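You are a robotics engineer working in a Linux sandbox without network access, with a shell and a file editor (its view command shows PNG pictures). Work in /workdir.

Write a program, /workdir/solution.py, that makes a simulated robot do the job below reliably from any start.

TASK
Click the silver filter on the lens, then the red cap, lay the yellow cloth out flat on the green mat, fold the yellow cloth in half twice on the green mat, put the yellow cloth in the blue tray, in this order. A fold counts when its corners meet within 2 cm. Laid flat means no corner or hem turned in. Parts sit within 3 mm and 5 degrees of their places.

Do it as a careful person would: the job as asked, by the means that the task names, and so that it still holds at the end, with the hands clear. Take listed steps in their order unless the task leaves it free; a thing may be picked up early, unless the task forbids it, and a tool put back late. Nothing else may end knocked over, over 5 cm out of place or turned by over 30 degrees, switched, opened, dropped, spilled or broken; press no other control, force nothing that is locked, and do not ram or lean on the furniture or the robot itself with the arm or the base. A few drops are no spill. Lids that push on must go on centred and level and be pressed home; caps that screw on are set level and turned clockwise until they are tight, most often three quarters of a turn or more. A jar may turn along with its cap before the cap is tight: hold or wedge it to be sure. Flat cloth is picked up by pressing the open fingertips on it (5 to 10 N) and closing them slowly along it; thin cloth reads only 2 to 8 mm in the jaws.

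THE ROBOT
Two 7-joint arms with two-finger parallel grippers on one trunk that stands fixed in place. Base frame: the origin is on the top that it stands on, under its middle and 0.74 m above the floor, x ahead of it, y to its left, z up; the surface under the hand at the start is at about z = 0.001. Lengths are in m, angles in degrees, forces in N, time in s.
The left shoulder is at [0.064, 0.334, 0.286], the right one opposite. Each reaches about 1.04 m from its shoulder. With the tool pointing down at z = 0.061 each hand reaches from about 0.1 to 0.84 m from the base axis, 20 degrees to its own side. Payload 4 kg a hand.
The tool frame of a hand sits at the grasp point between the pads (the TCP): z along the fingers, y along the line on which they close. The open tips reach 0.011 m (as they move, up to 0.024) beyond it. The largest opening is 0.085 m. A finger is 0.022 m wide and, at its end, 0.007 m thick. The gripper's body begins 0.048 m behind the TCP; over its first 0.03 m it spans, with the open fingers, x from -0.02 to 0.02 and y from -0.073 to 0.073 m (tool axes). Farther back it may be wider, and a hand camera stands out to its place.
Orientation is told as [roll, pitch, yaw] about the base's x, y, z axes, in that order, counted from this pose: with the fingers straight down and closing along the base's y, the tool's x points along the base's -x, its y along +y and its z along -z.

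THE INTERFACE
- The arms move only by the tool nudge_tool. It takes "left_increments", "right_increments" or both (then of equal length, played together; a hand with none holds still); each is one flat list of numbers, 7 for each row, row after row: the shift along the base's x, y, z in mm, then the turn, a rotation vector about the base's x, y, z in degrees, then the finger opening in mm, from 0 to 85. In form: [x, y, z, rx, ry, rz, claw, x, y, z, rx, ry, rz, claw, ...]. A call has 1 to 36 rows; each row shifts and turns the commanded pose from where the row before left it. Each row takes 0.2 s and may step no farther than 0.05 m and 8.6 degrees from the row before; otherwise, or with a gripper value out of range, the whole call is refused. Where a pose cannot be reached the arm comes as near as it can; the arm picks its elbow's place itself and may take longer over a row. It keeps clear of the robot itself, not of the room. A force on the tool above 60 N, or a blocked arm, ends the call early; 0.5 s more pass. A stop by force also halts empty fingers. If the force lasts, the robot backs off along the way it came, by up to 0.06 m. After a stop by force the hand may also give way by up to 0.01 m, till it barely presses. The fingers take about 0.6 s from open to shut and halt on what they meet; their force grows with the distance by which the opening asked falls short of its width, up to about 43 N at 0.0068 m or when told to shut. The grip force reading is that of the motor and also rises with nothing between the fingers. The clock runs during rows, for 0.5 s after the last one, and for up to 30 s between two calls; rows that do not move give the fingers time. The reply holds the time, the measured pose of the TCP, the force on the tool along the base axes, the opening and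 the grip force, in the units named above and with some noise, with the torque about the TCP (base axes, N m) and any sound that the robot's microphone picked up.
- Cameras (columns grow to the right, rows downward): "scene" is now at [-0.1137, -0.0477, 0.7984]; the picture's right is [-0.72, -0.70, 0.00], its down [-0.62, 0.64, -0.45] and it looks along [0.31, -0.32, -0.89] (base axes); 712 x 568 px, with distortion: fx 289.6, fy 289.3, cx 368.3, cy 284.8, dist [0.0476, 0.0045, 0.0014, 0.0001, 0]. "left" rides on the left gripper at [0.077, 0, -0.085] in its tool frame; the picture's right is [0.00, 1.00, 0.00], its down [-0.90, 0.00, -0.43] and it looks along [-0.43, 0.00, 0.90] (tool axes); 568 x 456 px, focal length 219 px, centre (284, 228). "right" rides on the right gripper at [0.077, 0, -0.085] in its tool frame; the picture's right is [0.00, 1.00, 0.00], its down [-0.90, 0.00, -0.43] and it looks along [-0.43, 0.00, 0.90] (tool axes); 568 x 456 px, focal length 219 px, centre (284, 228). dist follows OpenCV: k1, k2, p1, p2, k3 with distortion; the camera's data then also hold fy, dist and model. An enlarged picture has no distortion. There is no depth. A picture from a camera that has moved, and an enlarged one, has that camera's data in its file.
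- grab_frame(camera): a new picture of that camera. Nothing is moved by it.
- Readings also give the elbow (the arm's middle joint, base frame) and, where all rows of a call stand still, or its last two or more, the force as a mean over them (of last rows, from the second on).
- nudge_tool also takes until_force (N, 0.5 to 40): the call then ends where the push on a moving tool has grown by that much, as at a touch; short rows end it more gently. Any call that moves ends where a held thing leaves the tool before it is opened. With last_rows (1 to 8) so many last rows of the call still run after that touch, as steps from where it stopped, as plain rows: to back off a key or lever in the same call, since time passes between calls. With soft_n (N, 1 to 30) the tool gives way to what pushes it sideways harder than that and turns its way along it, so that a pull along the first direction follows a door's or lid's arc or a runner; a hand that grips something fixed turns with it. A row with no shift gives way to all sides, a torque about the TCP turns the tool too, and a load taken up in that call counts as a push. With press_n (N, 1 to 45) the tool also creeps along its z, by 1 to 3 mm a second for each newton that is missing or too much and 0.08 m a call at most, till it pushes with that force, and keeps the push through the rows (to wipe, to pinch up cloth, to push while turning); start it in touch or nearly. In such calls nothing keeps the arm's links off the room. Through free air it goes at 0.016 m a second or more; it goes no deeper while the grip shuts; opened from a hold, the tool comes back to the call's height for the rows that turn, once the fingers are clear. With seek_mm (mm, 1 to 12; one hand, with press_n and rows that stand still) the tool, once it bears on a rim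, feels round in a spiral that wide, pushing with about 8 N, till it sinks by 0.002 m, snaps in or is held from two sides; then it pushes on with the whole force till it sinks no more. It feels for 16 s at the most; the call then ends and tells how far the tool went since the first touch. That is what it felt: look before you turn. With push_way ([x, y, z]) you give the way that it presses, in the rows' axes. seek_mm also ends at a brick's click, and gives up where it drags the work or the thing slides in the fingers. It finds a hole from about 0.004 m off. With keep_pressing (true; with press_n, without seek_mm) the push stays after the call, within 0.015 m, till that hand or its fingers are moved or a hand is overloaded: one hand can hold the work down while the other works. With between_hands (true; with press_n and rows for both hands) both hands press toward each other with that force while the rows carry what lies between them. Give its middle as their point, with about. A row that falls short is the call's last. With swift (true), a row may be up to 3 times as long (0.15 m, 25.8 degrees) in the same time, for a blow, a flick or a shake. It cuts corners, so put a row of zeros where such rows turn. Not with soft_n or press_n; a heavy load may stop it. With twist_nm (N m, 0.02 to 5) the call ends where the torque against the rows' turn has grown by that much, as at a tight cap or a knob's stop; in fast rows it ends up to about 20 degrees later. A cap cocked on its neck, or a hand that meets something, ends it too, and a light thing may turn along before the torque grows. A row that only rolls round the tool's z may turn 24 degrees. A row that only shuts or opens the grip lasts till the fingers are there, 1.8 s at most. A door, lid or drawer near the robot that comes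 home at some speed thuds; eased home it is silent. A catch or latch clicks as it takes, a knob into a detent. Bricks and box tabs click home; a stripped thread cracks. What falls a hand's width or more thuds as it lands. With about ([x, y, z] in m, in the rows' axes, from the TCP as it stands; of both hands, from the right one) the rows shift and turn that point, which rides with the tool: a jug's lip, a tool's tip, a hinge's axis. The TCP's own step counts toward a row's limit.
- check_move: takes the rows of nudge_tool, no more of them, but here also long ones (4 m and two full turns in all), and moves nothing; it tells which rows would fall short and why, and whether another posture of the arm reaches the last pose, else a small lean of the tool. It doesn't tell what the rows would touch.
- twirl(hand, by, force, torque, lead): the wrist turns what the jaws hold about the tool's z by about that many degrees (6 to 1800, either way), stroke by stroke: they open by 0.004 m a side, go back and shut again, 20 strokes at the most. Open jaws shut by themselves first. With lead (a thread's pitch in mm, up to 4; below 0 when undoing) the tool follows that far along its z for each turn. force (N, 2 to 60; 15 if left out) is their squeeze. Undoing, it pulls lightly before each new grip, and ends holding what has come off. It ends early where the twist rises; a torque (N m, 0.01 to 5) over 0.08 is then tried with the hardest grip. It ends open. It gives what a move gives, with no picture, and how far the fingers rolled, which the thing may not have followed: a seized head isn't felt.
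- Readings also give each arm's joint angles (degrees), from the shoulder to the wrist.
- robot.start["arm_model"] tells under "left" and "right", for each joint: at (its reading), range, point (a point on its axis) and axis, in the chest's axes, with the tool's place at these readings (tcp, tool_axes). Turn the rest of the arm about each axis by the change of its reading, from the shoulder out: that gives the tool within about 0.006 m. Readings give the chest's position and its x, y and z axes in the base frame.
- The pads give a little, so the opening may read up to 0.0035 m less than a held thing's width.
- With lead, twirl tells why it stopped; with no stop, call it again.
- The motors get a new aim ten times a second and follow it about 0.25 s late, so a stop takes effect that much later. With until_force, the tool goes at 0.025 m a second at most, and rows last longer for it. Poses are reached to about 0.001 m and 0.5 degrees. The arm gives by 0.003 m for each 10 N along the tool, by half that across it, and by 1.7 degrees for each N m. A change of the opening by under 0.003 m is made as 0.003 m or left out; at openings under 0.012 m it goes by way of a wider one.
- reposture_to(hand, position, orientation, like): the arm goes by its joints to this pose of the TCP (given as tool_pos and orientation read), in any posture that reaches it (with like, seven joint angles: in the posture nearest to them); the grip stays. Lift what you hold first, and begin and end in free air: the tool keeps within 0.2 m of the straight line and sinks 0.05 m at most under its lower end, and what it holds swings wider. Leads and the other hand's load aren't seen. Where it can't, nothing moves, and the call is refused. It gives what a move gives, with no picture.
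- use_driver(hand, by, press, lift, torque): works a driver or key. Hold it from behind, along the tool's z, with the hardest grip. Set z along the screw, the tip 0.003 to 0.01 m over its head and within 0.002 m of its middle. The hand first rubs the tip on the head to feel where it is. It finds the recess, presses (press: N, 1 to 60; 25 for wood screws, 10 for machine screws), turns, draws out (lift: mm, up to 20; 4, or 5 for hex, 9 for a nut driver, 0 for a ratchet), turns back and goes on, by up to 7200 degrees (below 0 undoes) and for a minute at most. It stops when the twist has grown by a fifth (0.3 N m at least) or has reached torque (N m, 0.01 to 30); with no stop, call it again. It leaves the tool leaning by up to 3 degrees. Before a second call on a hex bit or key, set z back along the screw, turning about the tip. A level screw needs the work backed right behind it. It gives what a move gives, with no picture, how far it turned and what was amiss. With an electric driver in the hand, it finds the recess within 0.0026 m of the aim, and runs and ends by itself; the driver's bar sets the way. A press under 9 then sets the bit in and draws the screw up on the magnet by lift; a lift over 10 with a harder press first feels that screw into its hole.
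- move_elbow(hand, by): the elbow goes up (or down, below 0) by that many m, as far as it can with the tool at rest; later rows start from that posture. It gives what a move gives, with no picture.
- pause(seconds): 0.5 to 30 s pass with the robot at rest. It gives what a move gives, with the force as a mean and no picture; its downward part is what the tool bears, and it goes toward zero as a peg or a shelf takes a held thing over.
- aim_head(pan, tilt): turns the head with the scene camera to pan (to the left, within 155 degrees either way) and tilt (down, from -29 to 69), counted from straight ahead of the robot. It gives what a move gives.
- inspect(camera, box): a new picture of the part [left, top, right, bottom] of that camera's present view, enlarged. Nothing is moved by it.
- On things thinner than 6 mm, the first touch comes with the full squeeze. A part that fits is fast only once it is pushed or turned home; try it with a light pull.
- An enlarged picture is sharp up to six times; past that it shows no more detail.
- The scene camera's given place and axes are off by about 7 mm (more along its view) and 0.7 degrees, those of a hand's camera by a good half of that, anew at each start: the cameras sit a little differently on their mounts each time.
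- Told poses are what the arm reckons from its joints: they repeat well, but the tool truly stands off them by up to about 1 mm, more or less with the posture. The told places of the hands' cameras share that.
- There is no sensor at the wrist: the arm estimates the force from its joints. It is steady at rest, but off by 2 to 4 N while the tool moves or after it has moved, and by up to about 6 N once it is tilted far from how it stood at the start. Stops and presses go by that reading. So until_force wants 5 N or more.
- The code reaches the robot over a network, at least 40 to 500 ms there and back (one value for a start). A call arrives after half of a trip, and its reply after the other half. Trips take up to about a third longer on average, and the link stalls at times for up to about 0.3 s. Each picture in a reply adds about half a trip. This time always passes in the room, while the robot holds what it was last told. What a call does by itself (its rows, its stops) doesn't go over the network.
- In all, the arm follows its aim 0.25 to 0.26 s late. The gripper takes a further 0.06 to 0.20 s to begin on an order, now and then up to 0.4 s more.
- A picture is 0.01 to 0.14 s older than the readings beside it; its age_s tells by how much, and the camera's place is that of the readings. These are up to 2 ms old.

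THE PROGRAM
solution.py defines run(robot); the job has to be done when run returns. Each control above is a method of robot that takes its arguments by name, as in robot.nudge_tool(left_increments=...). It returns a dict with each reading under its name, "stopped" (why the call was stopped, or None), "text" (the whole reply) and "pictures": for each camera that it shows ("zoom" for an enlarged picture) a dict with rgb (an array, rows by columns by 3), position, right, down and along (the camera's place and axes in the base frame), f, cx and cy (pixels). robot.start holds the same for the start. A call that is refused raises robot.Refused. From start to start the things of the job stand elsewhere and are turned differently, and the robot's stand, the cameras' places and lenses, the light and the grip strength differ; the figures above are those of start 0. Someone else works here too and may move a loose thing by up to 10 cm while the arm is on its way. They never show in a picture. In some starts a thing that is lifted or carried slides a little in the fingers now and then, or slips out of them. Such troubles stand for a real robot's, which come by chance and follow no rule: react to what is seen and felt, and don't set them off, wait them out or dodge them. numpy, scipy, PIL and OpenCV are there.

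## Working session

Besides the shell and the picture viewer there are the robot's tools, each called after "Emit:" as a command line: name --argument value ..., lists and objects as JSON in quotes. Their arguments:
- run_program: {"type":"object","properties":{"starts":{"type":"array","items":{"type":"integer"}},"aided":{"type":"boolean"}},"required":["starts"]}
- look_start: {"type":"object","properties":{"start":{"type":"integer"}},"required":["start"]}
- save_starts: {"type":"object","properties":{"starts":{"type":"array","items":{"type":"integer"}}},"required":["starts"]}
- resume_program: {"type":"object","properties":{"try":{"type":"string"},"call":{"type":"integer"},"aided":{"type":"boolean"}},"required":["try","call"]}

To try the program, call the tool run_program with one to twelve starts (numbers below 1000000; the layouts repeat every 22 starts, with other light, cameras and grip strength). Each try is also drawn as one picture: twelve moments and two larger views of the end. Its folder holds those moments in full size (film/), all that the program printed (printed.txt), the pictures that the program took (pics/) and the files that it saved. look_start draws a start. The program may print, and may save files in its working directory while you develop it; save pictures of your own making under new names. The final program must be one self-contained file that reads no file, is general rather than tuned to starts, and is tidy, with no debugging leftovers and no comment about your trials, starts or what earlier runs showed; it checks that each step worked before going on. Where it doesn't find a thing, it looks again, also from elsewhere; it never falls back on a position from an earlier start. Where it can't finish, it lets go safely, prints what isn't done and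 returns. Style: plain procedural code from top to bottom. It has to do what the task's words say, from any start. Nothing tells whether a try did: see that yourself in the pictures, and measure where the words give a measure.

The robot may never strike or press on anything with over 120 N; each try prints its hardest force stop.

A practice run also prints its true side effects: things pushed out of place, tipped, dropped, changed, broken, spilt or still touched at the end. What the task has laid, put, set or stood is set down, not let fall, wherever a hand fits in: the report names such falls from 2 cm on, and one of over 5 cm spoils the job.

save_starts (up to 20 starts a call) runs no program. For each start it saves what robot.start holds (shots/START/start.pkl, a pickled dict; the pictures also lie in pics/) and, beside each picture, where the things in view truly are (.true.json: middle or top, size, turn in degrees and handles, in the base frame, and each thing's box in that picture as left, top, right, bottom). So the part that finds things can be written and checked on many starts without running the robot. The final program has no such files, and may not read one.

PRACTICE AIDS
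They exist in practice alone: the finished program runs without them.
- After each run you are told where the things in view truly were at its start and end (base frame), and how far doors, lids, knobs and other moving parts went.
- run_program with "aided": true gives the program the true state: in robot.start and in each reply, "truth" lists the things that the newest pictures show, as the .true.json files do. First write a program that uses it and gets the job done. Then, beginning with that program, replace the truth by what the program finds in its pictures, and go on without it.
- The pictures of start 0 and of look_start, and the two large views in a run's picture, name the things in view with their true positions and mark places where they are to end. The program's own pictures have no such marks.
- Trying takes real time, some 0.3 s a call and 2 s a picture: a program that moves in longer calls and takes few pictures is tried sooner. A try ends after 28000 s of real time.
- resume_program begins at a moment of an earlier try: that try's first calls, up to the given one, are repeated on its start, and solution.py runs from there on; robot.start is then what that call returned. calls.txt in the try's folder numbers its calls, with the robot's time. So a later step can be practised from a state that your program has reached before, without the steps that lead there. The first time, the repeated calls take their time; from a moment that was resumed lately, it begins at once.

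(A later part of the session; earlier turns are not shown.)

Emit:
run_program --starts '[0,18]' --aided true

```text
start 0: the program ran to its end; ended at 295 s after 90 calls; force stops 0; side effects: none; picture: runs/043_start0/film.png
truly, at the start (base frame, m): zoom lens middle [0.356, -0.072, 0.033], turned 12.0 degrees; silver filter middle [0.258, -0.094, 0.011], turned -125.0 degrees; red cap middle [0.036, -0.14, 0.008], turned 4.0 degrees; yellow cloth middle [0.236, -0.431, 0.012], its own corners [[0.076, -0.447, 0.014], [0.157, -0.63, 0.003], [0.346, -0.377, 0.003], [0.374, -0.277, 0.01]], 43% lying open; green mat top [0.228, -0.43, 0.002], turned 90.0 degrees; lens tray top [0.14, -0.83, 0.004], turned -93.0 degrees; dust blower middle [0.568, -0.37, 0.063], turned 90.0 degrees; white stock carton middle [0.558, -0.6, 0.038], turned -84.0 degrees; dusting brush middle [0.548, -0.481, 0.004], turned -65.0 degrees; white stock carton middle [0.57, -0.678, 0.038], turned -93.0 degrees; white stock carton middle [0.563, -0.24, 0.03], turned -86.0 degrees; white stock carton middle [0.558, -0.756, 0.038], turned -88.0 degrees
truly, at the end (base frame, m): zoom lens middle [0.356, -0.072, 0.033], turned 12.0 degrees; silver filter middle [0.258, -0.094, 0.011], turned -125.0 degrees; red cap middle [0.036, -0.14, 0.008], turned 4.0 degrees; yellow cloth middle [0.241, -0.368, 0.011], its own corners [[0.205, -0.532, 0.016], [0.359, -0.476, 0.003], [0.371, -0.211, 0.015], [0.189, -0.215, 0.008]], 57% lying open; green mat top [0.228, -0.43, 0.002], turned 90.0 degrees; lens tray top [0.14, -0.83, 0.004], turned -93.0 degrees; yellow patch plug middle [0.068, 0.075, 0.008], turned -25.0 degrees; blue patch plug middle [0.138, 0.095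, 0.008], turned -25.0 degrees; blue tray middle [0.14, -0.83, 0.014], turned -93.0 degrees; green patch plug middle [0.103, 0.12, 0.008], turned -25.0 degrees; red patch plug middle [-0.002, 0.085, 0.008], turned -25.0 degrees; dusting brush middle [0.548, -0.481, 0.004], turned -65.0 degrees; white patch plug middle [0.033, 0.13, 0.008], turned -25.0 degrees; white stock carton middle [0.563, -0.24, 0.03], turned -86.0 degrees; white stock carton middle [0.558, -0.6, 0.038], turned -84.0 degrees; dust blower middle [0.568, -0.37, 0.063], turned 90.0 degrees
  TRUE  [[0.076, -0.447, 0.014], [0.157, -0.63, 0.003], [0.346, -0.377, 0.003], [0.374, -0.277, 0.01]] 0.43 0.03
area 0.44 False
pair [([0.158, -0.631], 82, 106), ([0.383, -0.372], 170, 113)] 41 False
  14 plan_pinches (np.float64(0.7), [[0.164, -0.587, 0.002, 172, 0, 0], [0.339, -0.364, 0.002, 80, -2, -12]])
  44 carry (True, 0.285, [(0.0024, -0.2), (0.0031, -0.1)])
  45 carry (True, 0.286, [(0.0024, -0.5), (0.0031, 0.2)])
  60 carry (True, 0.285, [(0.0024, -2.4), (0.0031, 1.4)])
  TRUE  [[0.354, -0.451, 0.003], [0.173, -0.52, 0.003], [0.162, -0.238, 0.013], [0.274, -0.256, 0.025]] 0.49 0.043
area 0.52 False
pair [([0.117, -0.521], 21, 104), ([0.149, -0.175], -70, 97)] 5 False
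  90 plan_pinches (np.float64(0.6), [[0.158, -0.504, 0.002, 111, -4, 9], [0.164, -0.217, 0.002, 200, 0, 0]])
  120 carry (True, 0.277, [(0.0031, 0.1), (0.0037, -0.9)])
  122 carry (True, 0.283, [(0.0031, 3.9), (0.0037, -4.2)])
  136 carry (True, 0.283, [(0.0031, 2.2), (0.0031, -4.3)])
  TRUE  [[0.363, -0.497, 0.003], [0.191, -0.547, 0.003], [0.163, -0.249, 0.009], [0.284, -0.253, 0.022]] 0.46 0.043
area 0.47 False
pair [([0.363, -0.498], 151, 95), ([0.153, -0.195], -66, 103)] -35 False
  170 plan_pinches (np.float64(0.3), [[0.324, -0.477, 0.002, 61, 0, 0], [0.172, -0.236, 0.002, 204, 0, 0]])
  202 carry (True, 0.289, [(0.0017, -0.6), (0.0031, -0.7)])
  215 carry (True, 0.288, [(0.0017, -1.7), (0.0031, -0.7)])
  TRUE  [[0.169, -0.521, 0.003], [0.226, -0.379, 0.003], [0.155, -0.229, 0.004], [0.28, -0.234, 0.007]] 0.31 0.047
area 0.33 False
pair [([0.128, -0.528], 31, 81), ([0.28, -0.234], -158, 99)] 27 False
  245 plan_pinches (np.float64(0.5), [[0.166, -0.505, 0.002, 121, -4, 7], [0.239, -0.251, 0.002, 112, 0, 0]])
  275 carry (True, 0.262, [(0.0027, 0.4), (0.0027, -1.2)])
  277 carry (False, 0.267, [(0.0031, 0.0), (0.0027, -4.5)])
  290 carry (True, 0.265, [(0.0031, 3.2), (0.0031, -5.2)])

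start 18: the program ran to its end; ended at 120 s after 43 calls; force stops 0; side effects: lens cloth is still touched; picture: runs/043_start18/film.png
truly, at the start (base frame, m): zoom lens middle [0.27, 0.001, 0.033], turned -32.0 degrees; silver filter middle [0.131, 0.046, 0.011], turned -63.0 degrees; red cap middle [0.123, -0.033, 0.007], turned 92.0 degrees; yellow cloth middle [0.273, -0.311, 0.012], its own corners [[0.165, -0.428, 0.015], [0.347, -0.512, 0.003], [0.32, -0.197, 0.003], [0.274, -0.104, 0.01]], 43% lying open; green mat top [0.228, -0.33, 0.002], turned 90.0 degrees; lens tray top [0.137, -0.74, 0.004], turned -87.0 degrees; white stock carton middle [0.558, -0.5, 0.038], turned -84.0 degrees; white stock carton middle [0.57, -0.578, 0.038], turned -93.0 degrees; white stock carton middle [0.563, -0.14, 0.03], turned -86.0 degrees; white stock carton middle [0.558, -0.656, 0.038], turned -88.0 degrees; dusting brush middle [0.548, -0.381, 0.004], turned -65.0 degrees; dust blower middle [0.568, -0.27, 0.063], turned 90.0 degrees; white stock carton middle [0.57, -0.734, 0.038], turned -99.0 degrees
truly, at the end (base frame, m): zoom lens middle [0.27, 0.001, 0.033], turned -32.0 degrees; silver filter middle [0.131, 0.046, 0.011], turned -63.0 degrees; red cap middle [0.123, -0.033, 0.007], turned 92.0 degrees; yellow cloth middle [0.204, -0.301, 0.017], its own corners [[0.372, -0.407, 0.003], [0.173, -0.489, 0.003], [0.29, -0.212, 0.048], [0.225, -0.124, 0.052]], 53% lying open; green mat top [0.228, -0.33, 0.002], turned 90.0 degrees; lens tray top [0.137, -0.74, 0.004], turned -87.0 degrees; dusting brush middle [0.548, -0.381, 0.004], turned -65.0 degrees; white stock carton middle [0.558, -0.5, 0.038], turned -84.0 degrees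; dust blower middle [0.568, -0.27, 0.063], turned 90.0 degrees; white stock carton middle [0.57, -0.578, 0.038], turned -93.0 degrees; white stock carton middle [0.563, -0.14, 0.03], turned -86.0 degrees; blue patch plug middle [0.138, 0.195, 0.008], turned -25.0 degrees; yellow patch plug middle [0.068, 0.175, 0.008], turned -25.0 degrees; white stock carton middle [0.558, -0.656, 0.038], turned -88.0 degrees; green patch plug middle [0.103, 0.22, 0.008], turned -25.0 degrees; red patch plug middle [-0.002, 0.185, 0.008], turned -25.0 degrees
  TRUE  [[0.165, -0.428, 0.015], [0.347, -0.512, 0.003], [0.32, -0.197, 0.003], [0.274, -0.104, 0.01]] 0.43 0.03
area 0.44 False
pair [([0.346, -0.511], 124, 105), ([0.343, -0.166], -147, 115)] 0 False
  14 plan_pinches (np.float64(0.3), [[0.321, -0.474, 0.002, 34, 0, 0], [0.306, -0.191, 0.002, 123, 0, 0]])
  42 carry (True, 0.287, [(0.0027, 1.8), (0.0019, 1.0)])
  55 carry (True, 0.287, [(0.0027, 0.9), (0.0019, -0.2)])
  TRUE  [[0.377, -0.411, 0.003], [0.173, -0.489, 0.003], [0.289, -0.207, 0.011], [0.246, -0.089, 0.004]] 0.56 0.036
area 0.57 False
pair [([0.375, -0.414], 152, 98), ([0.246, -0.089], -119, 94)] -22 True
  80 plan_pinches (np.float64(0.0), [[0.338, -0.394, 0.002, 242, 0, 0], [0.226, -0.126, 0.002, 151, 0, 0]])
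  miss right [0.327, -0.387, 0.004, 242, 1, 0] 0.0011 2.0
  miss right [0.323, -0.386, 0.077, 242, 0, 0] 0.0003 0.1
TROUBLE the cloth has slipped from the fingers
```

```bash
cd /workdir && ls . src dev runs | head -150 && wc -l src/* && cat src/a_motion.py
```

```text
.:
__pycache__
dev
my
pics
runs
shots
solution.py
src
start0

dev:
base.py
c1.py
c2.py
dbg.py
e1.py
e10.py
e11.py
e12.py
e13.py
e14.py
e15.py
e16.py
e17.py
e18.py
e19.py
e2.py
e20.py
e21.py
e22.py
e3.py
e4.py
e5.py
e6.py
e7.py
e8.py
e9.py
kin.py
last.sh
lay.py
load.py
map.py
mk.sh
mont.py
p1.py
p2.py
p3.py
p4.py
q1.py
q2.py
q3.py
show.sh
t1.py
t2.py
t3.py
t4.py
t5.py
t6.py
z.sh

runs:
003_start21
004_start0
005_start0
006_start0
007_start0
008_start0
009_start0
010_start0
011_start0
012_start0
013_start0
014_start0
015_start0
016_start0
017_start0
018_start0
019_start0
020_start0
021_start0
022_start0
023_start0
024_start0
025_start0
026_start0
027_start0
028_start0
029_start0
030_start0
031_start0
032_start0
033_start0
034_start0
035_start0
036_start0
037_start0
037_start21
037_start37
037_start48
038_start0
039_start0
039_start10
039_start21
040_start0
040_start10
040_start21
040_start4
041_start0
041_start18
042_start0
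043_start0
043_start18

src:
a_motion.py
b_camera.py
c_parts.py
d_cloth_vision.py
e_cloth.py
  180 src/a_motion.py
  182 src/b_camera.py
  316 src/c_parts.py
   72 src/d_cloth_vision.py
  184 src/e_cloth.py
  934 total
"""Click the filter and the cap on the lens, lay the cloth flat, fold it twice and put it in the tray.

A hand's pose is [x, y, z, yaw, lean x, lean y]: the place of the shut fingertips, the turn about the
vertical (0: closing along y) and the way that the fingers lean from straight down, in degrees.
"""
from itertools import permutations, product

import cv2
import numpy as np
from scipy.optimize import least_squares
from scipy.spatial import cKDTree
from scipy.spatial.transform import Rotation

HANDS = ('right', 'left')
FOOT = {'right': np.array([0.06, -0.33]), 'left': np.array([0.06, 0.33])}
SHOULDER_Z, UPPER_ARM, FOREARM, WRIST_TO_TIP, TCP_TO_TIP = 0.286, 0.421, 0.314, 0.334, 0.024
DOWN = np.diag([-1.0, 1.0, -1.0])
UP = np.array([0.0, 0.0, 1.0])

robot = None
readings = {}
opening = {}


class Trouble(Exception):
    """A step went wrong."""


# ---------------------------------------------------------------- geometry

def unit(degrees):
    return np.array([np.cos(np.radians(degrees)), np.sin(np.radians(degrees))])


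def heading(v):
    return float(np.degrees(np.arctan2(v[1], v[0])))


def length(v):
    return float(np.linalg.norm(v))


def direction(v):
    return np.asarray(v, float) / max(length(v), 1e-9)


def wrapped(degrees):
    return (degrees + 180) % 360 - 180


def other(hand):
    return HANDS[1 - HANDS.index(hand)]


def tool_axes(pose):
    lean, spin = (cv2.Rodrigues(np.radians(turn))[0] for turn in ([pose[5], -pose[4], 0.0], [0.0, 0.0, pose[3]]))
    return lean @ spin @ DOWN


def shifted(pose, xy=(0, 0), z=0.0):
    return pose + [xy[0], xy[1], z, 0, 0, 0]


def at_height(pose, z):
    return shifted(pose, z=z - pose[2])


def tip_shortfall(width):
    """How much higher the fingertips stand at this opening (mm) than when shut, in m."""
    return 0.057 * (0.9947 - np.sqrt(1 - ((width / 2 - 5.86) / 57) ** 2))


# ---------------------------------------------------------------- the arms

def arm_points(hand, pose):
    """Shoulder, elbow and wrist for this pose with the elbow up, and by how much it overtaxes the joints."""
    fingers = tool_axes(pose)[:, 2]
    shoulder = np.array([*FOOT[hand], SHOULDER_Z])
    wrist = pose[:3] - WRIST_TO_TIP * fingers
    span = length(wrist - shoulder)
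    along = (wrist - shoulder) / span
    reach = np.clip((UPPER_ARM ** 2 - FOREARM ** 2 + span ** 2) / (2 * span), 0, UPPER_ARM)
    elbow = shoulder + reach * along + np.sqrt(UPPER_ARM ** 2 - reach ** 2) * direction(UP - along[2] * along)
    bend = np.degrees(np.arccos(np.clip(direction(wrist - elbow) @ fingers, -1, 1)))
    spin = pose[3] - heading(along)
    excess = np.maximum([(0.254 - span) / 0.004, (span - 0.71) / 0.002, (bend - 108) / 2,
                         (0.17 - length((wrist - shoulder)[:2])) / 0.005, (abs(spin - 180) - 170) / 1.5], 0)
    return shoulder, elbow, wrist, excess


def azimuth(hand, pose):
    return heading(pose[:2] - WRIST_TO_TIP * tool_axes(pose)[:2, 2] - FOOT[hand])


def wound(hand, pose):
    """The same pose with its yaw counted within the travel of the last joint."""
    pose = np.array(pose, float)
    pose[3] -= 360 * np.floor((pose[3] - azimuth(hand, pose)) / 360)
    return pose


def where(hand):
    axes = Rotation.from_euler('xyz', readings[hand + '_orientation'], degrees=True).as_matrix() @ DOWN
    fingers = axes[:, 2]
    lean = direction(fingers[:2]) * np.degrees(np.arccos(np.clip(-fingers[2], -1, 1)))
    pose = np.array([*(np.array(readings[hand + '_tool_pos']) + TCP_TO_TIP * fingers), 0, *lean])
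    spin = tool_axes(pose).T @ axes
    last_joint = readings[hand + '_joint angles'][6] * (1 if hand == 'right' else -1)
    about = azimuth(hand, pose) + 180 + last_joint
    pose[3] = about + wrapped(heading([spin[1, 1], spin[0, 1]]) - about)
    return pose


def note(reply):
    readings.update(reply)
    return reply


def rows_through(ways, step, turn=8.0):
    """Rows that take the hands in step through their lists of poses; a seventh number sets the opening."""
    last = {hand: where(hand) for hand in ways}
    grip = dict(opening)
    rows = {hand: [] for hand in ways}
    for goals in zip(*ways.values()):
        count = 1
        for hand, goal in zip(ways, goals):
            change = goal[:6] - last[hand]
            swing = np.hypot(change[3], 1.2 * length(change[4:]))
            count = max(count, np.ceil(length(change[:3]) / step), np.ceil(swing / turn))
        for hand, goal in zip(ways, goals):
            grip[hand] = goal[6] if len(goal) > 6 else grip[hand]
            poses = np.linspace(last[hand], goal[:6], int(count) + 1)
            for a, b in zip(poses, poses[1:]):
                before, after = tool_axes(a), tool_axes(b)
                shift = b[:3] - a[:3] - TCP_TO_TIP * (after - before)[:, 2]
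                spin = Rotation.from_matrix(after @ before.T).as_rotvec(degrees=True)
                rows[hand].append([*(1000 * shift), *spin, grip[hand]])
            last[hand] = goal[:6]
    return rows


def increments(rows, first=0):
    return {hand + '_increments': [float(v) for row in rows[hand][first:first + 36] for v in row] for hand in rows}


def play(rows, **options):
    """Runs the rows; tells whether they all ran."""
    for first in range(0, len(next(iter(rows.values()))), 36):
        reply = note(robot.nudge_tool(**increments(rows, first), **options))
        for hand in rows:
            opening[hand] = rows[hand][first:first + 36][-1][6]
        if reply['stopped'] or 'out of reach' in reply['text']:
            return False
    return True


def move(ways, step=0.04, **options):
    return play(rows_through(ways, step), **options)


def gripping(pose, width):
    return np.append(pose[:6], width)


def elbow_up_joints(hand, pose):
    shoulder, elbow, wrist, _ = arm_points(hand, pose)
    turn = azimuth(hand, pose)
    upper, fore, fingers = (np.degrees(np.arctan2(v[:2] @ unit(turn), v[2])) % 360
                            for v in (elbow - shoulder, wrist - elbow, tool_axes(pose)[:, 2]))
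    sign = 1 if hand == 'right' else -1
    spin = np.clip(pose[3] - turn - 180, -172, 172)
    return [float(v) for v in (sign * turn, wrapped(upper), 0, wrapped(fore - upper), 0, fingers - fore, sign * spin)]


def swing(hand, pose):
    """Through free air to the pose, with the elbow up."""
    axes = tool_axes(pose)
    note(robot.reposture_to(hand=hand, position=[float(v) for v in pose[:3] - TCP_TO_TIP * axes[:, 2]],
                            orientation=[float(v) for v in Rotation.from_matrix(axes @ DOWN).as_euler('xyz', True)],
                            like=elbow_up_joints(hand, pose)))
```

```bash
cd /workdir && cat src/b_camera.py src/d_cloth_vision.py src/e_cloth.py
```

```text
# ---------------------------------------------------------------- cameras

MAT_Z = 0.002
mounts = {name: np.zeros(6) for name in ('scene',) + HANDS}


def picture(name, aim=None, zoom=1.0):
    """A new picture of a camera, enlarged round the point `aim` if one is given."""
    if aim is None:
        return dict(robot.grab_frame(camera=name)['pictures'][name], name=name)
    pose = where(name)
    axes = tool_axes(pose)
    x, y, z = axes.T @ (np.asarray(aim) - pose[:3]) + [-0.077, 0, 0.085 + TCP_TO_TIP]
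    size = np.array([568, 456])
    middle = size / 2 + 219 * np.array([y, -0.9 * x - 0.43 * z]) / max(0.9 * z - 0.43 * x, 0.01)
    corner = np.clip(middle - size / zoom / 2, 0, size - size / zoom)
    box = [int(v) for v in (*corner, *(corner + size / zoom))]
    return dict(robot.inspect(camera=name, box=box)['pictures']['zoom'], name=name)


def camera_pose(pic, mount=None):
    """Place and axes of the camera, corrected for how it really sits on its mount."""
    mount = mounts[pic['name']] if mount is None else mount
    axes = np.column_stack([pic['right'], pic['down'], pic['along']])
    return pic['position'] + axes @ mount[:3], axes @ Rotation.from_rotvec(mount[3:]).as_matrix()


def radial_stretch(pic, flat):
    k1, k2 = pic.get('dist', (0, 0))[:2]
    r2 = np.sum(flat ** 2, axis=-1, keepdims=True)
    return 1 + k1 * r2 + k2 * r2 ** 2


def to_pixels(pic, points):
    place, axes = camera_pose(pic)
    seen = (np.asarray(points) - place) @ axes
    flat = np.clip(seen[..., :2] / np.maximum(seen[..., 2:], 1e-3), -3, 3)
    return flat * radial_stretch(pic, flat) * pic['f'] + [pic['cx'], pic['cy']] - 0.5


def to_plane(pic, pixels, z, mount=None):
    """Where the rays of these pixels meet the level plane at height z."""
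    bent = (np.asarray(pixels) + 0.5 - [pic['cx'], pic['cy']]) / pic['f']
    flat = bent
    for _ in range(5 if 'dist' in pic else 0):
        flat = bent / radial_stretch(pic, flat)
    place, axes = camera_pose(pic, mount)
    rays = flat @ axes[:, :2].T + axes[:, 2]
    return place[:2] + rays[..., :2] * (z - place[2]) / np.minimum(rays[..., 2:], -1e-3)


def sample(pic, points, image=None):
    """Colours (or another image's values) at a grid of points; black where the picture ends."""
    pixels = to_pixels(pic, points).astype(np.float32)
    return cv2.remap(pic['rgb'] if image is None else image, pixels[..., 0], pixels[..., 1], cv2.INTER_LINEAR)


def in_view(pic, points):
    """Whether the points lie in the picture, clear of the camera's own open gripper."""
    pixels = to_pixels(pic, points)
    inside = np.all((pixels > 1) & (pixels < np.array(pic['rgb'].shape[1::-1]) - 2), axis=-1)
    sideways, downward = np.moveaxis((pixels - [pic['cx'], pic['cy']]) / pic['f'], -1, 0)
    return inside & ((pic['name'] == 'scene') | (downward < np.where(np.abs(sideways) < 0.34, 0.66, 0.15)))


def grid(middle, half, cell, z):
    """Points of a level square; a cell's [column, row] counts along [x, y]."""
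    steps = np.arange(-round(half / cell), round(half / cell) + 1) * cell
    x, y = np.meshgrid(middle[0] + steps, middle[1] + steps)
    return np.dstack([x, y, np.full_like(x, z)])


def channels(rgb):
    return [channel.astype(np.float32) + 1 for channel in np.moveaxis(rgb, -1, 0)]


def is_green(rgb):
    r, g, b = channels(rgb)
    return (g > 1.12 * r) & (g > 1.04 * b) & (g > 35)


def is_yellow(rgb):
    r, g, b = channels(rgb)
    glaring = (g > 215) & (r > 0.88 * g) & (g - b > 0.8 * (r - b)) & (b < 0.82 * g)
    return glaring | (2 * g - r - b > 0.2 * g) & (r > 0.93 * g) & (b < 0.66 * g) & (g > 25)


def is_blue(rgb):
    r, g, b = channels(rgb)
    return (b > 1.45 * r) & (b > 1.15 * g) & (b > 35)


def is_red(rgb):
    r, g, b = channels(rgb)
    return (r > 1.6 * g) & (g < 1.28 * b) & (r > 90)


def is_wood(rgb):
    r, g, b = channels(rgb)
    return (r > 1.1 * g) & (r < 1.6 * g) & (g > 1.12 * b) & (2 * g - r - b < 0.18 * g) & (r > 70)


def is_bare(rgb):
    return is_wood(rgb) | is_green(rgb) | is_yellow(rgb)


def cleaned(mask, size):
    return cv2.morphologyEx(mask.astype(np.uint8), cv2.MORPH_OPEN, np.ones((size, size), np.uint8))


def largest_part(mask):
    count, labels, stats, _ = cv2.connectedComponentsWithStats(mask)
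    return (labels == 1 + np.argmax(stats[1:, cv2.CC_STAT_AREA])).astype(np.uint8) if count > 1 else mask


# ---------------------------------------------------------------- mat, tray and the cameras' mounts

def rectangle_around(points):
    """The smallest rectangle round the points: [x, y, turn within 45 degrees, length along x, along y]."""
    (x, y), (a, b), turn = cv2.minAreaRect(np.float32(points))
    quarters = round(turn / 90)
    return np.array([x, y, turn - 90 * quarters, *((b, a) if quarters % 2 else (a, b))])


def outside(rectangle, points):
    """How far the points lie outside the rectangle; negative inside."""
    offset = np.asarray(points) - rectangle[:2]
    along = np.abs(offset @ unit(rectangle[2])) - rectangle[3] / 2
    across = np.abs(offset @ unit(rectangle[2] + 90)) - rectangle[4] / 2
    return np.maximum(along, across)


def rough_mat(pics):
    points = grid((0.25, 0), 1.0, 0.004, MAT_Z)
    views = [sample(pic, points) for pic in pics]
    green = cleaned(np.any([is_green(view) for view in views], axis=0), 7)
    yellow = cleaned(np.any([is_yellow(view) for view in views], axis=0), 7)
    green &= largest_part(cv2.dilate(green | yellow, np.ones((9, 9), np.uint8)))
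    return rectangle_around(points[green > 0][:, :2]) if green.sum() > 4000 else None


def mat_edge_pixels(pic):
    """Pixels, to a fraction, at which the green of the mat meets the wood."""
    rgb = cv2.GaussianBlur(pic['rgb'], (0, 0), 0.8)
    r, g, b = channels(rgb)
    greenness = g - r
    green, wood = cleaned(is_green(rgb), 3) > 0, cleaned(is_wood(rgb), 3) > 0
    found = []
    for step in ((0, 1), (0, -1), (1, 0), (-1, 0)):
        def ahead(image, count):
            return np.roll(image, (-count * step[0], -count * step[1]), axis=(0, 1))
        level = (ahead(greenness, -3) + ahead(greenness, 4)) / 2
        here, there = greenness - level, ahead(greenness, 1) - level
        edge = ahead(green, -3) & ahead(wood, 4) & (here >= 0) & (there < 0)
        rows, columns = np.nonzero(edge[5:-5, 5:-5])
        part = (here / np.maximum(here - there, 1e-3))[rows + 5, columns + 5]
        found.append(np.column_stack([columns + 5 + step[1] * part, rows + 5 + step[0] * part]))
    return np.vstack(found)[::3]


def calibrate(pics, mat):
    """Finds the mounts, and the mat, for which all pictures agree on the mat's edges."""
    edges = [mat_edge_pixels(pic) for pic in pics]
    spread = np.concatenate([[0.007] * 3 + [0.012] * 3] + [[0.004] * 3 + [0.007] * 3] * 2)

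    def misses(values, pic, pixels):
        mount = values[5:].reshape(3, 6)[list(mounts).index(pic['name'])]
        return outside(values[:5], to_plane(pic, pixels, MAT_Z, mount))

    values = np.concatenate([mat, *mounts.values()])
    for gate in (0.04, 0.012, 0.003):
        kept = [(pic, edge[np.abs(misses(values, pic, edge)) < gate]) for pic, edge in zip(pics, edges)]

        def errors(values):
            edge_errors = [misses(values, pic, edge) * (0.3 if 'dist' in pic else 1) for pic, edge in kept]
            return np.concatenate(edge_errors + [0.001 * values[5:] / spread])
        scale = np.concatenate([[0.005, 0.005, 1, 0.005, 0.005], spread])
        values = least_squares(errors, values, loss='soft_l1', f_scale=gate / 4, x_scale=scale, max_nfev=15).x
    mounts.update(zip(mounts, values[5:].reshape(3, 6)))
    return values[:5]


# ---------------------------------------------------------------- seeing the cloth

SIDE = 0.35
CELL = 0.001


def top_view(pics, middle, half, z):
    """A map of the level z, each cell from the picture that looks down on it most steeply."""
    points = grid(middle, half, CELL, z)
    slants = [np.where(in_view(pic, points), np.linalg.norm(points[..., :2] - pic['position'][:2], axis=2), np.inf)
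              for pic in pics]
    views = np.array([sample(pic, points) for pic in pics])
    view = np.take_along_axis(views, np.argmin(slants, axis=0)[None, ..., None], axis=0)[0]
    return points, view * np.isfinite(np.min(slants, axis=0))[..., None]


def cloth_outline(pics, middle, z=0.004):
    """Points along the edge of the cloth, a millimetre apart and anticlockwise, or None."""
    points, view = top_view(pics, middle, 0.45, z)
    mask = cv2.morphologyEx(cleaned(is_yellow(view), 3), cv2.MORPH_CLOSE, np.ones((5, 5), np.uint8))
    contours = cv2.findContours(mask, cv2.RETR_EXTERNAL, cv2.CHAIN_APPROX_NONE)[0]
    contour = max(contours, key=cv2.contourArea, default=None)
    if contour is None or cv2.contourArea(contour) * CELL ** 2 < 0.008:
        return None
    edge = points[contour[::-1, 0, 1], contour[::-1, 0, 0], :2]
    run = np.concatenate([[0], np.cumsum(np.linalg.norm(np.diff(edge, axis=0), axis=1))])
    return np.column_stack([np.interp(np.arange(0, run[-1], 0.001), run, values) for values in edge.T])


def area_of(outline):
    return cv2.contourArea(np.float32(outline))


def tips_of(outline):
    """The outline's pointed places, each with the way into the cloth and its angle."""
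    ahead, behind = (np.roll(outline, shift, axis=0) - outline for shift in (-30, 30))
    angles = (np.degrees(np.arctan2(behind[:, 1], behind[:, 0]) - np.arctan2(ahead[:, 1], ahead[:, 0]))) % 360
    sharpest = np.min([np.roll(angles, shift) for shift in range(-20, 21)], axis=0)
    return [(outline[i], unit(heading(ahead[i]) + angles[i] / 2), angles[i])
            for i in np.nonzero((angles == sharpest) & (angles < 140))[0]]


def corner_of(outline, outward):
    return outline[np.argmax(outline @ outward)]


def quadrangle(outline):
    """The four corners of a cloth that lies square: near right, far right, far left, near left."""
    turn = rectangle_around(outline)[2]
    return np.array([corner_of(outline, unit(turn + angle)) for angle in (225, 315, 45, 135)])


def see_cloth():
    """The cloth's outline, from two pictures of the right hand."""
    park('left')
    middle = bench['mat'][:2]
    for shift in (0.0, 0.1):
        pics = [overhead('right', (0.3, bench['lane'] + y + shift), 90) for y in (0.15, -0.08)]
        outline = cloth_outline(pics, middle)
        if outline is not None:
            return outline
    raise Trouble('the cloth is not in view')


def lies_flat(outline):
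    corners = quadrangle(outline)
    sides = np.linalg.norm(corners - np.roll(corners, 1, axis=0), axis=1)
    diagonals = np.linalg.norm(corners[:2] - corners[2:], axis=1)
    return (area_of(outline) > 0.93 * SIDE ** 2 and sides.min() > SIDE - 0.018 and diagonals.min() > 0.47
            and outside(bench['mat'], outline).max() < 0)


# ---------------------------------------------------------------- holding the cloth

PINCH = 34      # the opening with which a pinch begins


def surroundings():
    """What the hands must not meet while they work on the mat."""
    points = bench['clutter']
    stack = [column([*bench['lens'], 0], [*bench['lens'], STACK_TOP['cap']], 0.025)] if 'lens' in bench else []
    return cKDTree(np.vstack([robot_surfaces(), points[outside(bench['mat'], points[:, :2]) > 0.02], *stack]))


def plan_pinches(spots, slack, later=(), tilt=0.0):
    """Poses for pinching at each hand's spot, which is a place and the way into the cloth.

    The jaws close along that way, give or take `slack` degrees. `later` lists where the fingertips go next and
    how far the hands turn by then."""
    obstacles = surroundings()
    options = {}
    for hand, (place, inward) in spots.items():
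        found = []
        for off in np.arange(-slack, slack + 1, 10):
            for yaw in (heading(inward) + off + 90, heading(inward) + off - 90):
                poses = [wound(hand, [*place, 0.002, yaw, *(lean * unit(yaw) + tilt * inward)]) for lean in range(-36, 37, 2)]
                costs = [crowding(hand, [pose, at_height(pose, 0.1)], obstacles) + (length(pose[4:]) / 20) ** 2 for pose in poses]
                pose = poses[np.argmin(costs)]
                cost = min(costs) + (off / 30) ** 2
                for tips, turn in later:
                    wanted = {hand: np.array([*tips[hand], pose[3] + turn, 0, 0])}
                    there = eased(wanted, wanted, obstacles)[hand]
                    cost += crowding(hand, [there], obstacles) + (length(there - wanted[hand]) / 30) ** 2
                found.append((cost, pose))
        options[hand] = sorted(found, key=lambda option: option[0])[:6]
    choices = [dict(zip(spots, choice)) for choice in product(*options.values())]
    plans = [{hand: pose for hand, (_, pose) in choice.items()} for choice in choices]
    costs = [sum(cost for cost, _ in choice.values()) + np.sum(strains(plan, obstacles) ** 2) for choice, plan in zip(choices, plans)]
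    return min(costs), plans[np.argmin(costs)]


def jaw_rows(widths, inward):
    """Rows that take the jaws through these openings with the fingertips level and the inner finger still."""
    rows = [[0, 0, 0, 0, 0, 0, widths[0]]] * 4
    for before, after in zip(widths, widths[1:]):
        rows.append([*(inward * (before - after) / 2), 1000 * (tip_shortfall(before) - tip_shortfall(after)), 0, 0, 0, after])
    return rows + [[0, 0, 0, 0, 0, 0, widths[-1]]]


def jaw_steps(width):
    return [*np.linspace(width, 12, int(np.ceil((width - 12) / 7)) + 1), 0]


def holds_cloth(hand):
    return readings[hand + '_gripper_width'] > 0.0009 and readings[hand + '_grip_force'] > 2.2


def hover(poses, corners):
    """Brings the hands over their poses, and corrects these by where each hand sees its corner now."""
    for hand in HANDS:
        if hand not in poses or hand == 'left':
            park(hand)
    corrected = {}
    for hand, pose in poses.items():
        rise(hand)
        swing(hand, backed_off(pose, 0.17))
        move({hand: [gripping(backed_off(pose, 0.12), 85)]})
        corner, outward = corners[hand]
        outline = cloth_outline([picture(hand, [*corner, 0], 1.5)], corner)
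        near = np.empty((0, 2)) if outline is None else outline[np.linalg.norm(outline - corner, axis=1) < 0.035]
        if len(near) == 0 or length(corner_of(near, outward) - corner) > 0.015:
            raise Trouble('the cloth has been moved')
        corrected[hand] = shifted(pose, corner_of(near, outward) - corner)
    return corrected


def pinch(poses, inwards, width=PINCH, force=9):
    """Presses the open fingertips on the cloth and closes them along it; a hand that misses tries again, harder."""
    for attempt in range(3):
        hands = [hand for hand in poses if attempt == 0 or not holds_cloth(hand)]
        if attempt and hands:
            let_go({hand: inwards[hand] for hand in hands}, width, 0.02)
        if hands:
            low = {hand: gripping(shifted(poses[hand], z=0.003 - tip_shortfall(width)), width) for hand in hands}
            move({hand: [pose + [0, 0, z, 0, 0, 0, 0] for z in (0.03, 0.012, 0.006, 0)] for hand, pose in low.items()})
            play({hand: jaw_rows(jaw_steps(width), inwards[hand]) for hand in hands},
                 press_n=force + 2 * attempt, push_way=[0, 0, -1])
    if not all(holds_cloth(hand) for hand in poses):
        raise Trouble('the fingers did not catch the cloth')


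def let_go(inwards, width=PINCH, lift=0.08):
    """Opens the jaws while they press lightly, which smooths out what they had gathered."""
    play({hand: jaw_rows(jaw_steps(width)[::-1], inward) for hand, inward in inwards.items()},
         press_n=4, push_way=[0, 0, -1])
    move({hand: [shifted(where(hand), z=lift)] for hand in inwards})


def carry(goals, step=0.016, **options):
    """Takes the held cloth through the goals: for each hand, its fingertips' place and its yaw."""
    obstacles = surroundings()
    poses = {hand: where(hand) for hand in goals[0]}
    last, ways = dict(poses), {hand: [] for hand in poses}
    for goal in goals:
        goal = {hand: np.array([*goal[hand], 0, 0], float) for hand in goal}
        count = int(max(length((goal[hand] - last[hand])[:3]) for hand in goal) / 0.06) + 1
        for part in np.arange(1, count + 1) / count:
            wanted = {hand: (last[hand] + part * (goal[hand] - last[hand])) * [1, 1, 1, 1, 0, 0] for hand in goal}
            poses = eased(wanted, poses, obstacles)
            for hand in ways:
                ways[hand].append(poses[hand])
        last = goal
    ran = move(ways, step, **options)
    if not (ran or options) or not all(holds_cloth(hand) for hand in ways):
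        raise Trouble('the cloth has slipped from the fingers')
    return ran


def abreast(middle, z, half, yaws):
    """A goal for both hands, the left one `half` from the middle and the right one opposite."""
    return {hand: [*(middle + sign * half), z, yaws[hand]] for hand, sign in zip(HANDS, (-1, 1))}


def held_line():
    """The middle between the hands, the way from there to the left one, and their yaws."""
    right, left = (where(hand) for hand in HANDS)
    return (right[:2] + left[:2]) / 2, (left[:2] - right[:2]) / 2, {'right': right[3], 'left': left[3]}


# ---------------------------------------------------------------- laying the cloth flat

def choose_workplace():
    """Where the cloth is to lie: its far hem, and its middle along y, straight ahead of what stands on the mat."""
    mat = bench['mat']
    lane = min((0.0, FOOT['right'][1], FOOT['left'][1]), key=lambda y: abs(y - mat[1]))
    room = (mat[4] - SIDE) / 2 - 0.03
    if 'lens' in bench:
        away = np.sign(mat[1] - bench['lens'][1])
        lane = away * max(away * lane, away * bench['lens'][1] + SIDE / 2 + 0.08)
    bench['lane'] = np.clip(lane, mat[1] - room, mat[1] + room)
    bench['far'] = mat[0] + mat[3] / 2 - 0.02


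def corner_pairs(outline):
    """Pairs of tips for the right and the left hand, those first that look most like the ends of one hem."""
    spread = area_of(outline) > 0.55 * SIDE ** 2
    pairs = []
    for right, left in permutations(tips_of(outline), 2):
        across = left[0] - right[0]
        turn = wrapped(90 - heading(across))
        if length(across) > 0.16 and abs(turn) < 100:
            trailing = (direction(across) @ [[0, 1], [-1, 0]]) @ (outline.mean(axis=0) - right[0]) > 0.06
            cost = (((length(across) - 0.343) / 0.03) ** 2 + (turn / 70) ** 2 - 4 * (spread and trailing)
                    + sum((max(tip[2] - 90, 0) / 15) ** 2 for tip in (right, left)))
            square = all(abs(wrapped(heading(tip[1]) + turn - way)) < 25 for tip, way in ((right, 135), (left, 225)))
            pairs.append((cost, {'right': right, 'left': left}, turn, spread and trailing and square))
    return [pair[1:] for pair in sorted(pairs, key=lambda pair: pair[0])]


def spread_out(tips, turn, last):
    """Lifts the cloth by two tips till it hangs free and lays it down again.

    Laid toward the robot it trails its other two corners at the far side; the last time it is laid away from it."""
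    lane, far = bench['lane'], bench['far']
    depth, jaws = (0.042, PINCH) if last else (0.045, 46)
    inwards = {hand: tips[hand][1] * last for hand in tips}
    width = SIDE - 2 * np.sqrt(0.5) * (depth + last * PINCH / 2000)
    track = [(0.3, 0.3), (far - 0.341, 0.34), (far - 0.326, 0.31), (far - 0.036, 0.015)] if last else \
            [(0.3, 0.2), (far - 0.02, 0.37), (far - 0.03, 0.33), (far - 0.3, 0.02)]
    later = [({hand: [x, lane + sign * width / 2, z] for hand, sign in zip(HANDS, (-1, 1))}, turn) for x, z in track[1::2]]
    spots = {hand: (tip + depth * inward, inward) for hand, (tip, inward, _) in tips.items()}
    cost, poses = plan_pinches(spots, 10 if last else 40, later)
    if cost > 25:
        raise Trouble('the corners are out of reach')
    pinch(hover(poses, {hand: (tip, -inward) for hand, (tip, inward, _) in tips.items()}), inwards, jaws)

    middle, half, yaws = held_line()
    carry([abreast(middle, 0.08, half, yaws)])
    if length(half) < width / 2 - 0.001 and STRETCH:
        carry([abreast(middle, 0.08, direction(half) * width / 2, yaws)], 0.003, until_force=7)
    half = np.array([0, length(held_line()[1])])
    yaws = {hand: yaw + turn for hand, yaw in yaws.items()}
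    carry([abreast(np.array([x, lane]), z, half, yaws) for x, z in track])
    let_go({hand: unit(heading(tips[hand][1]) + turn) * last for hand in tips})
```

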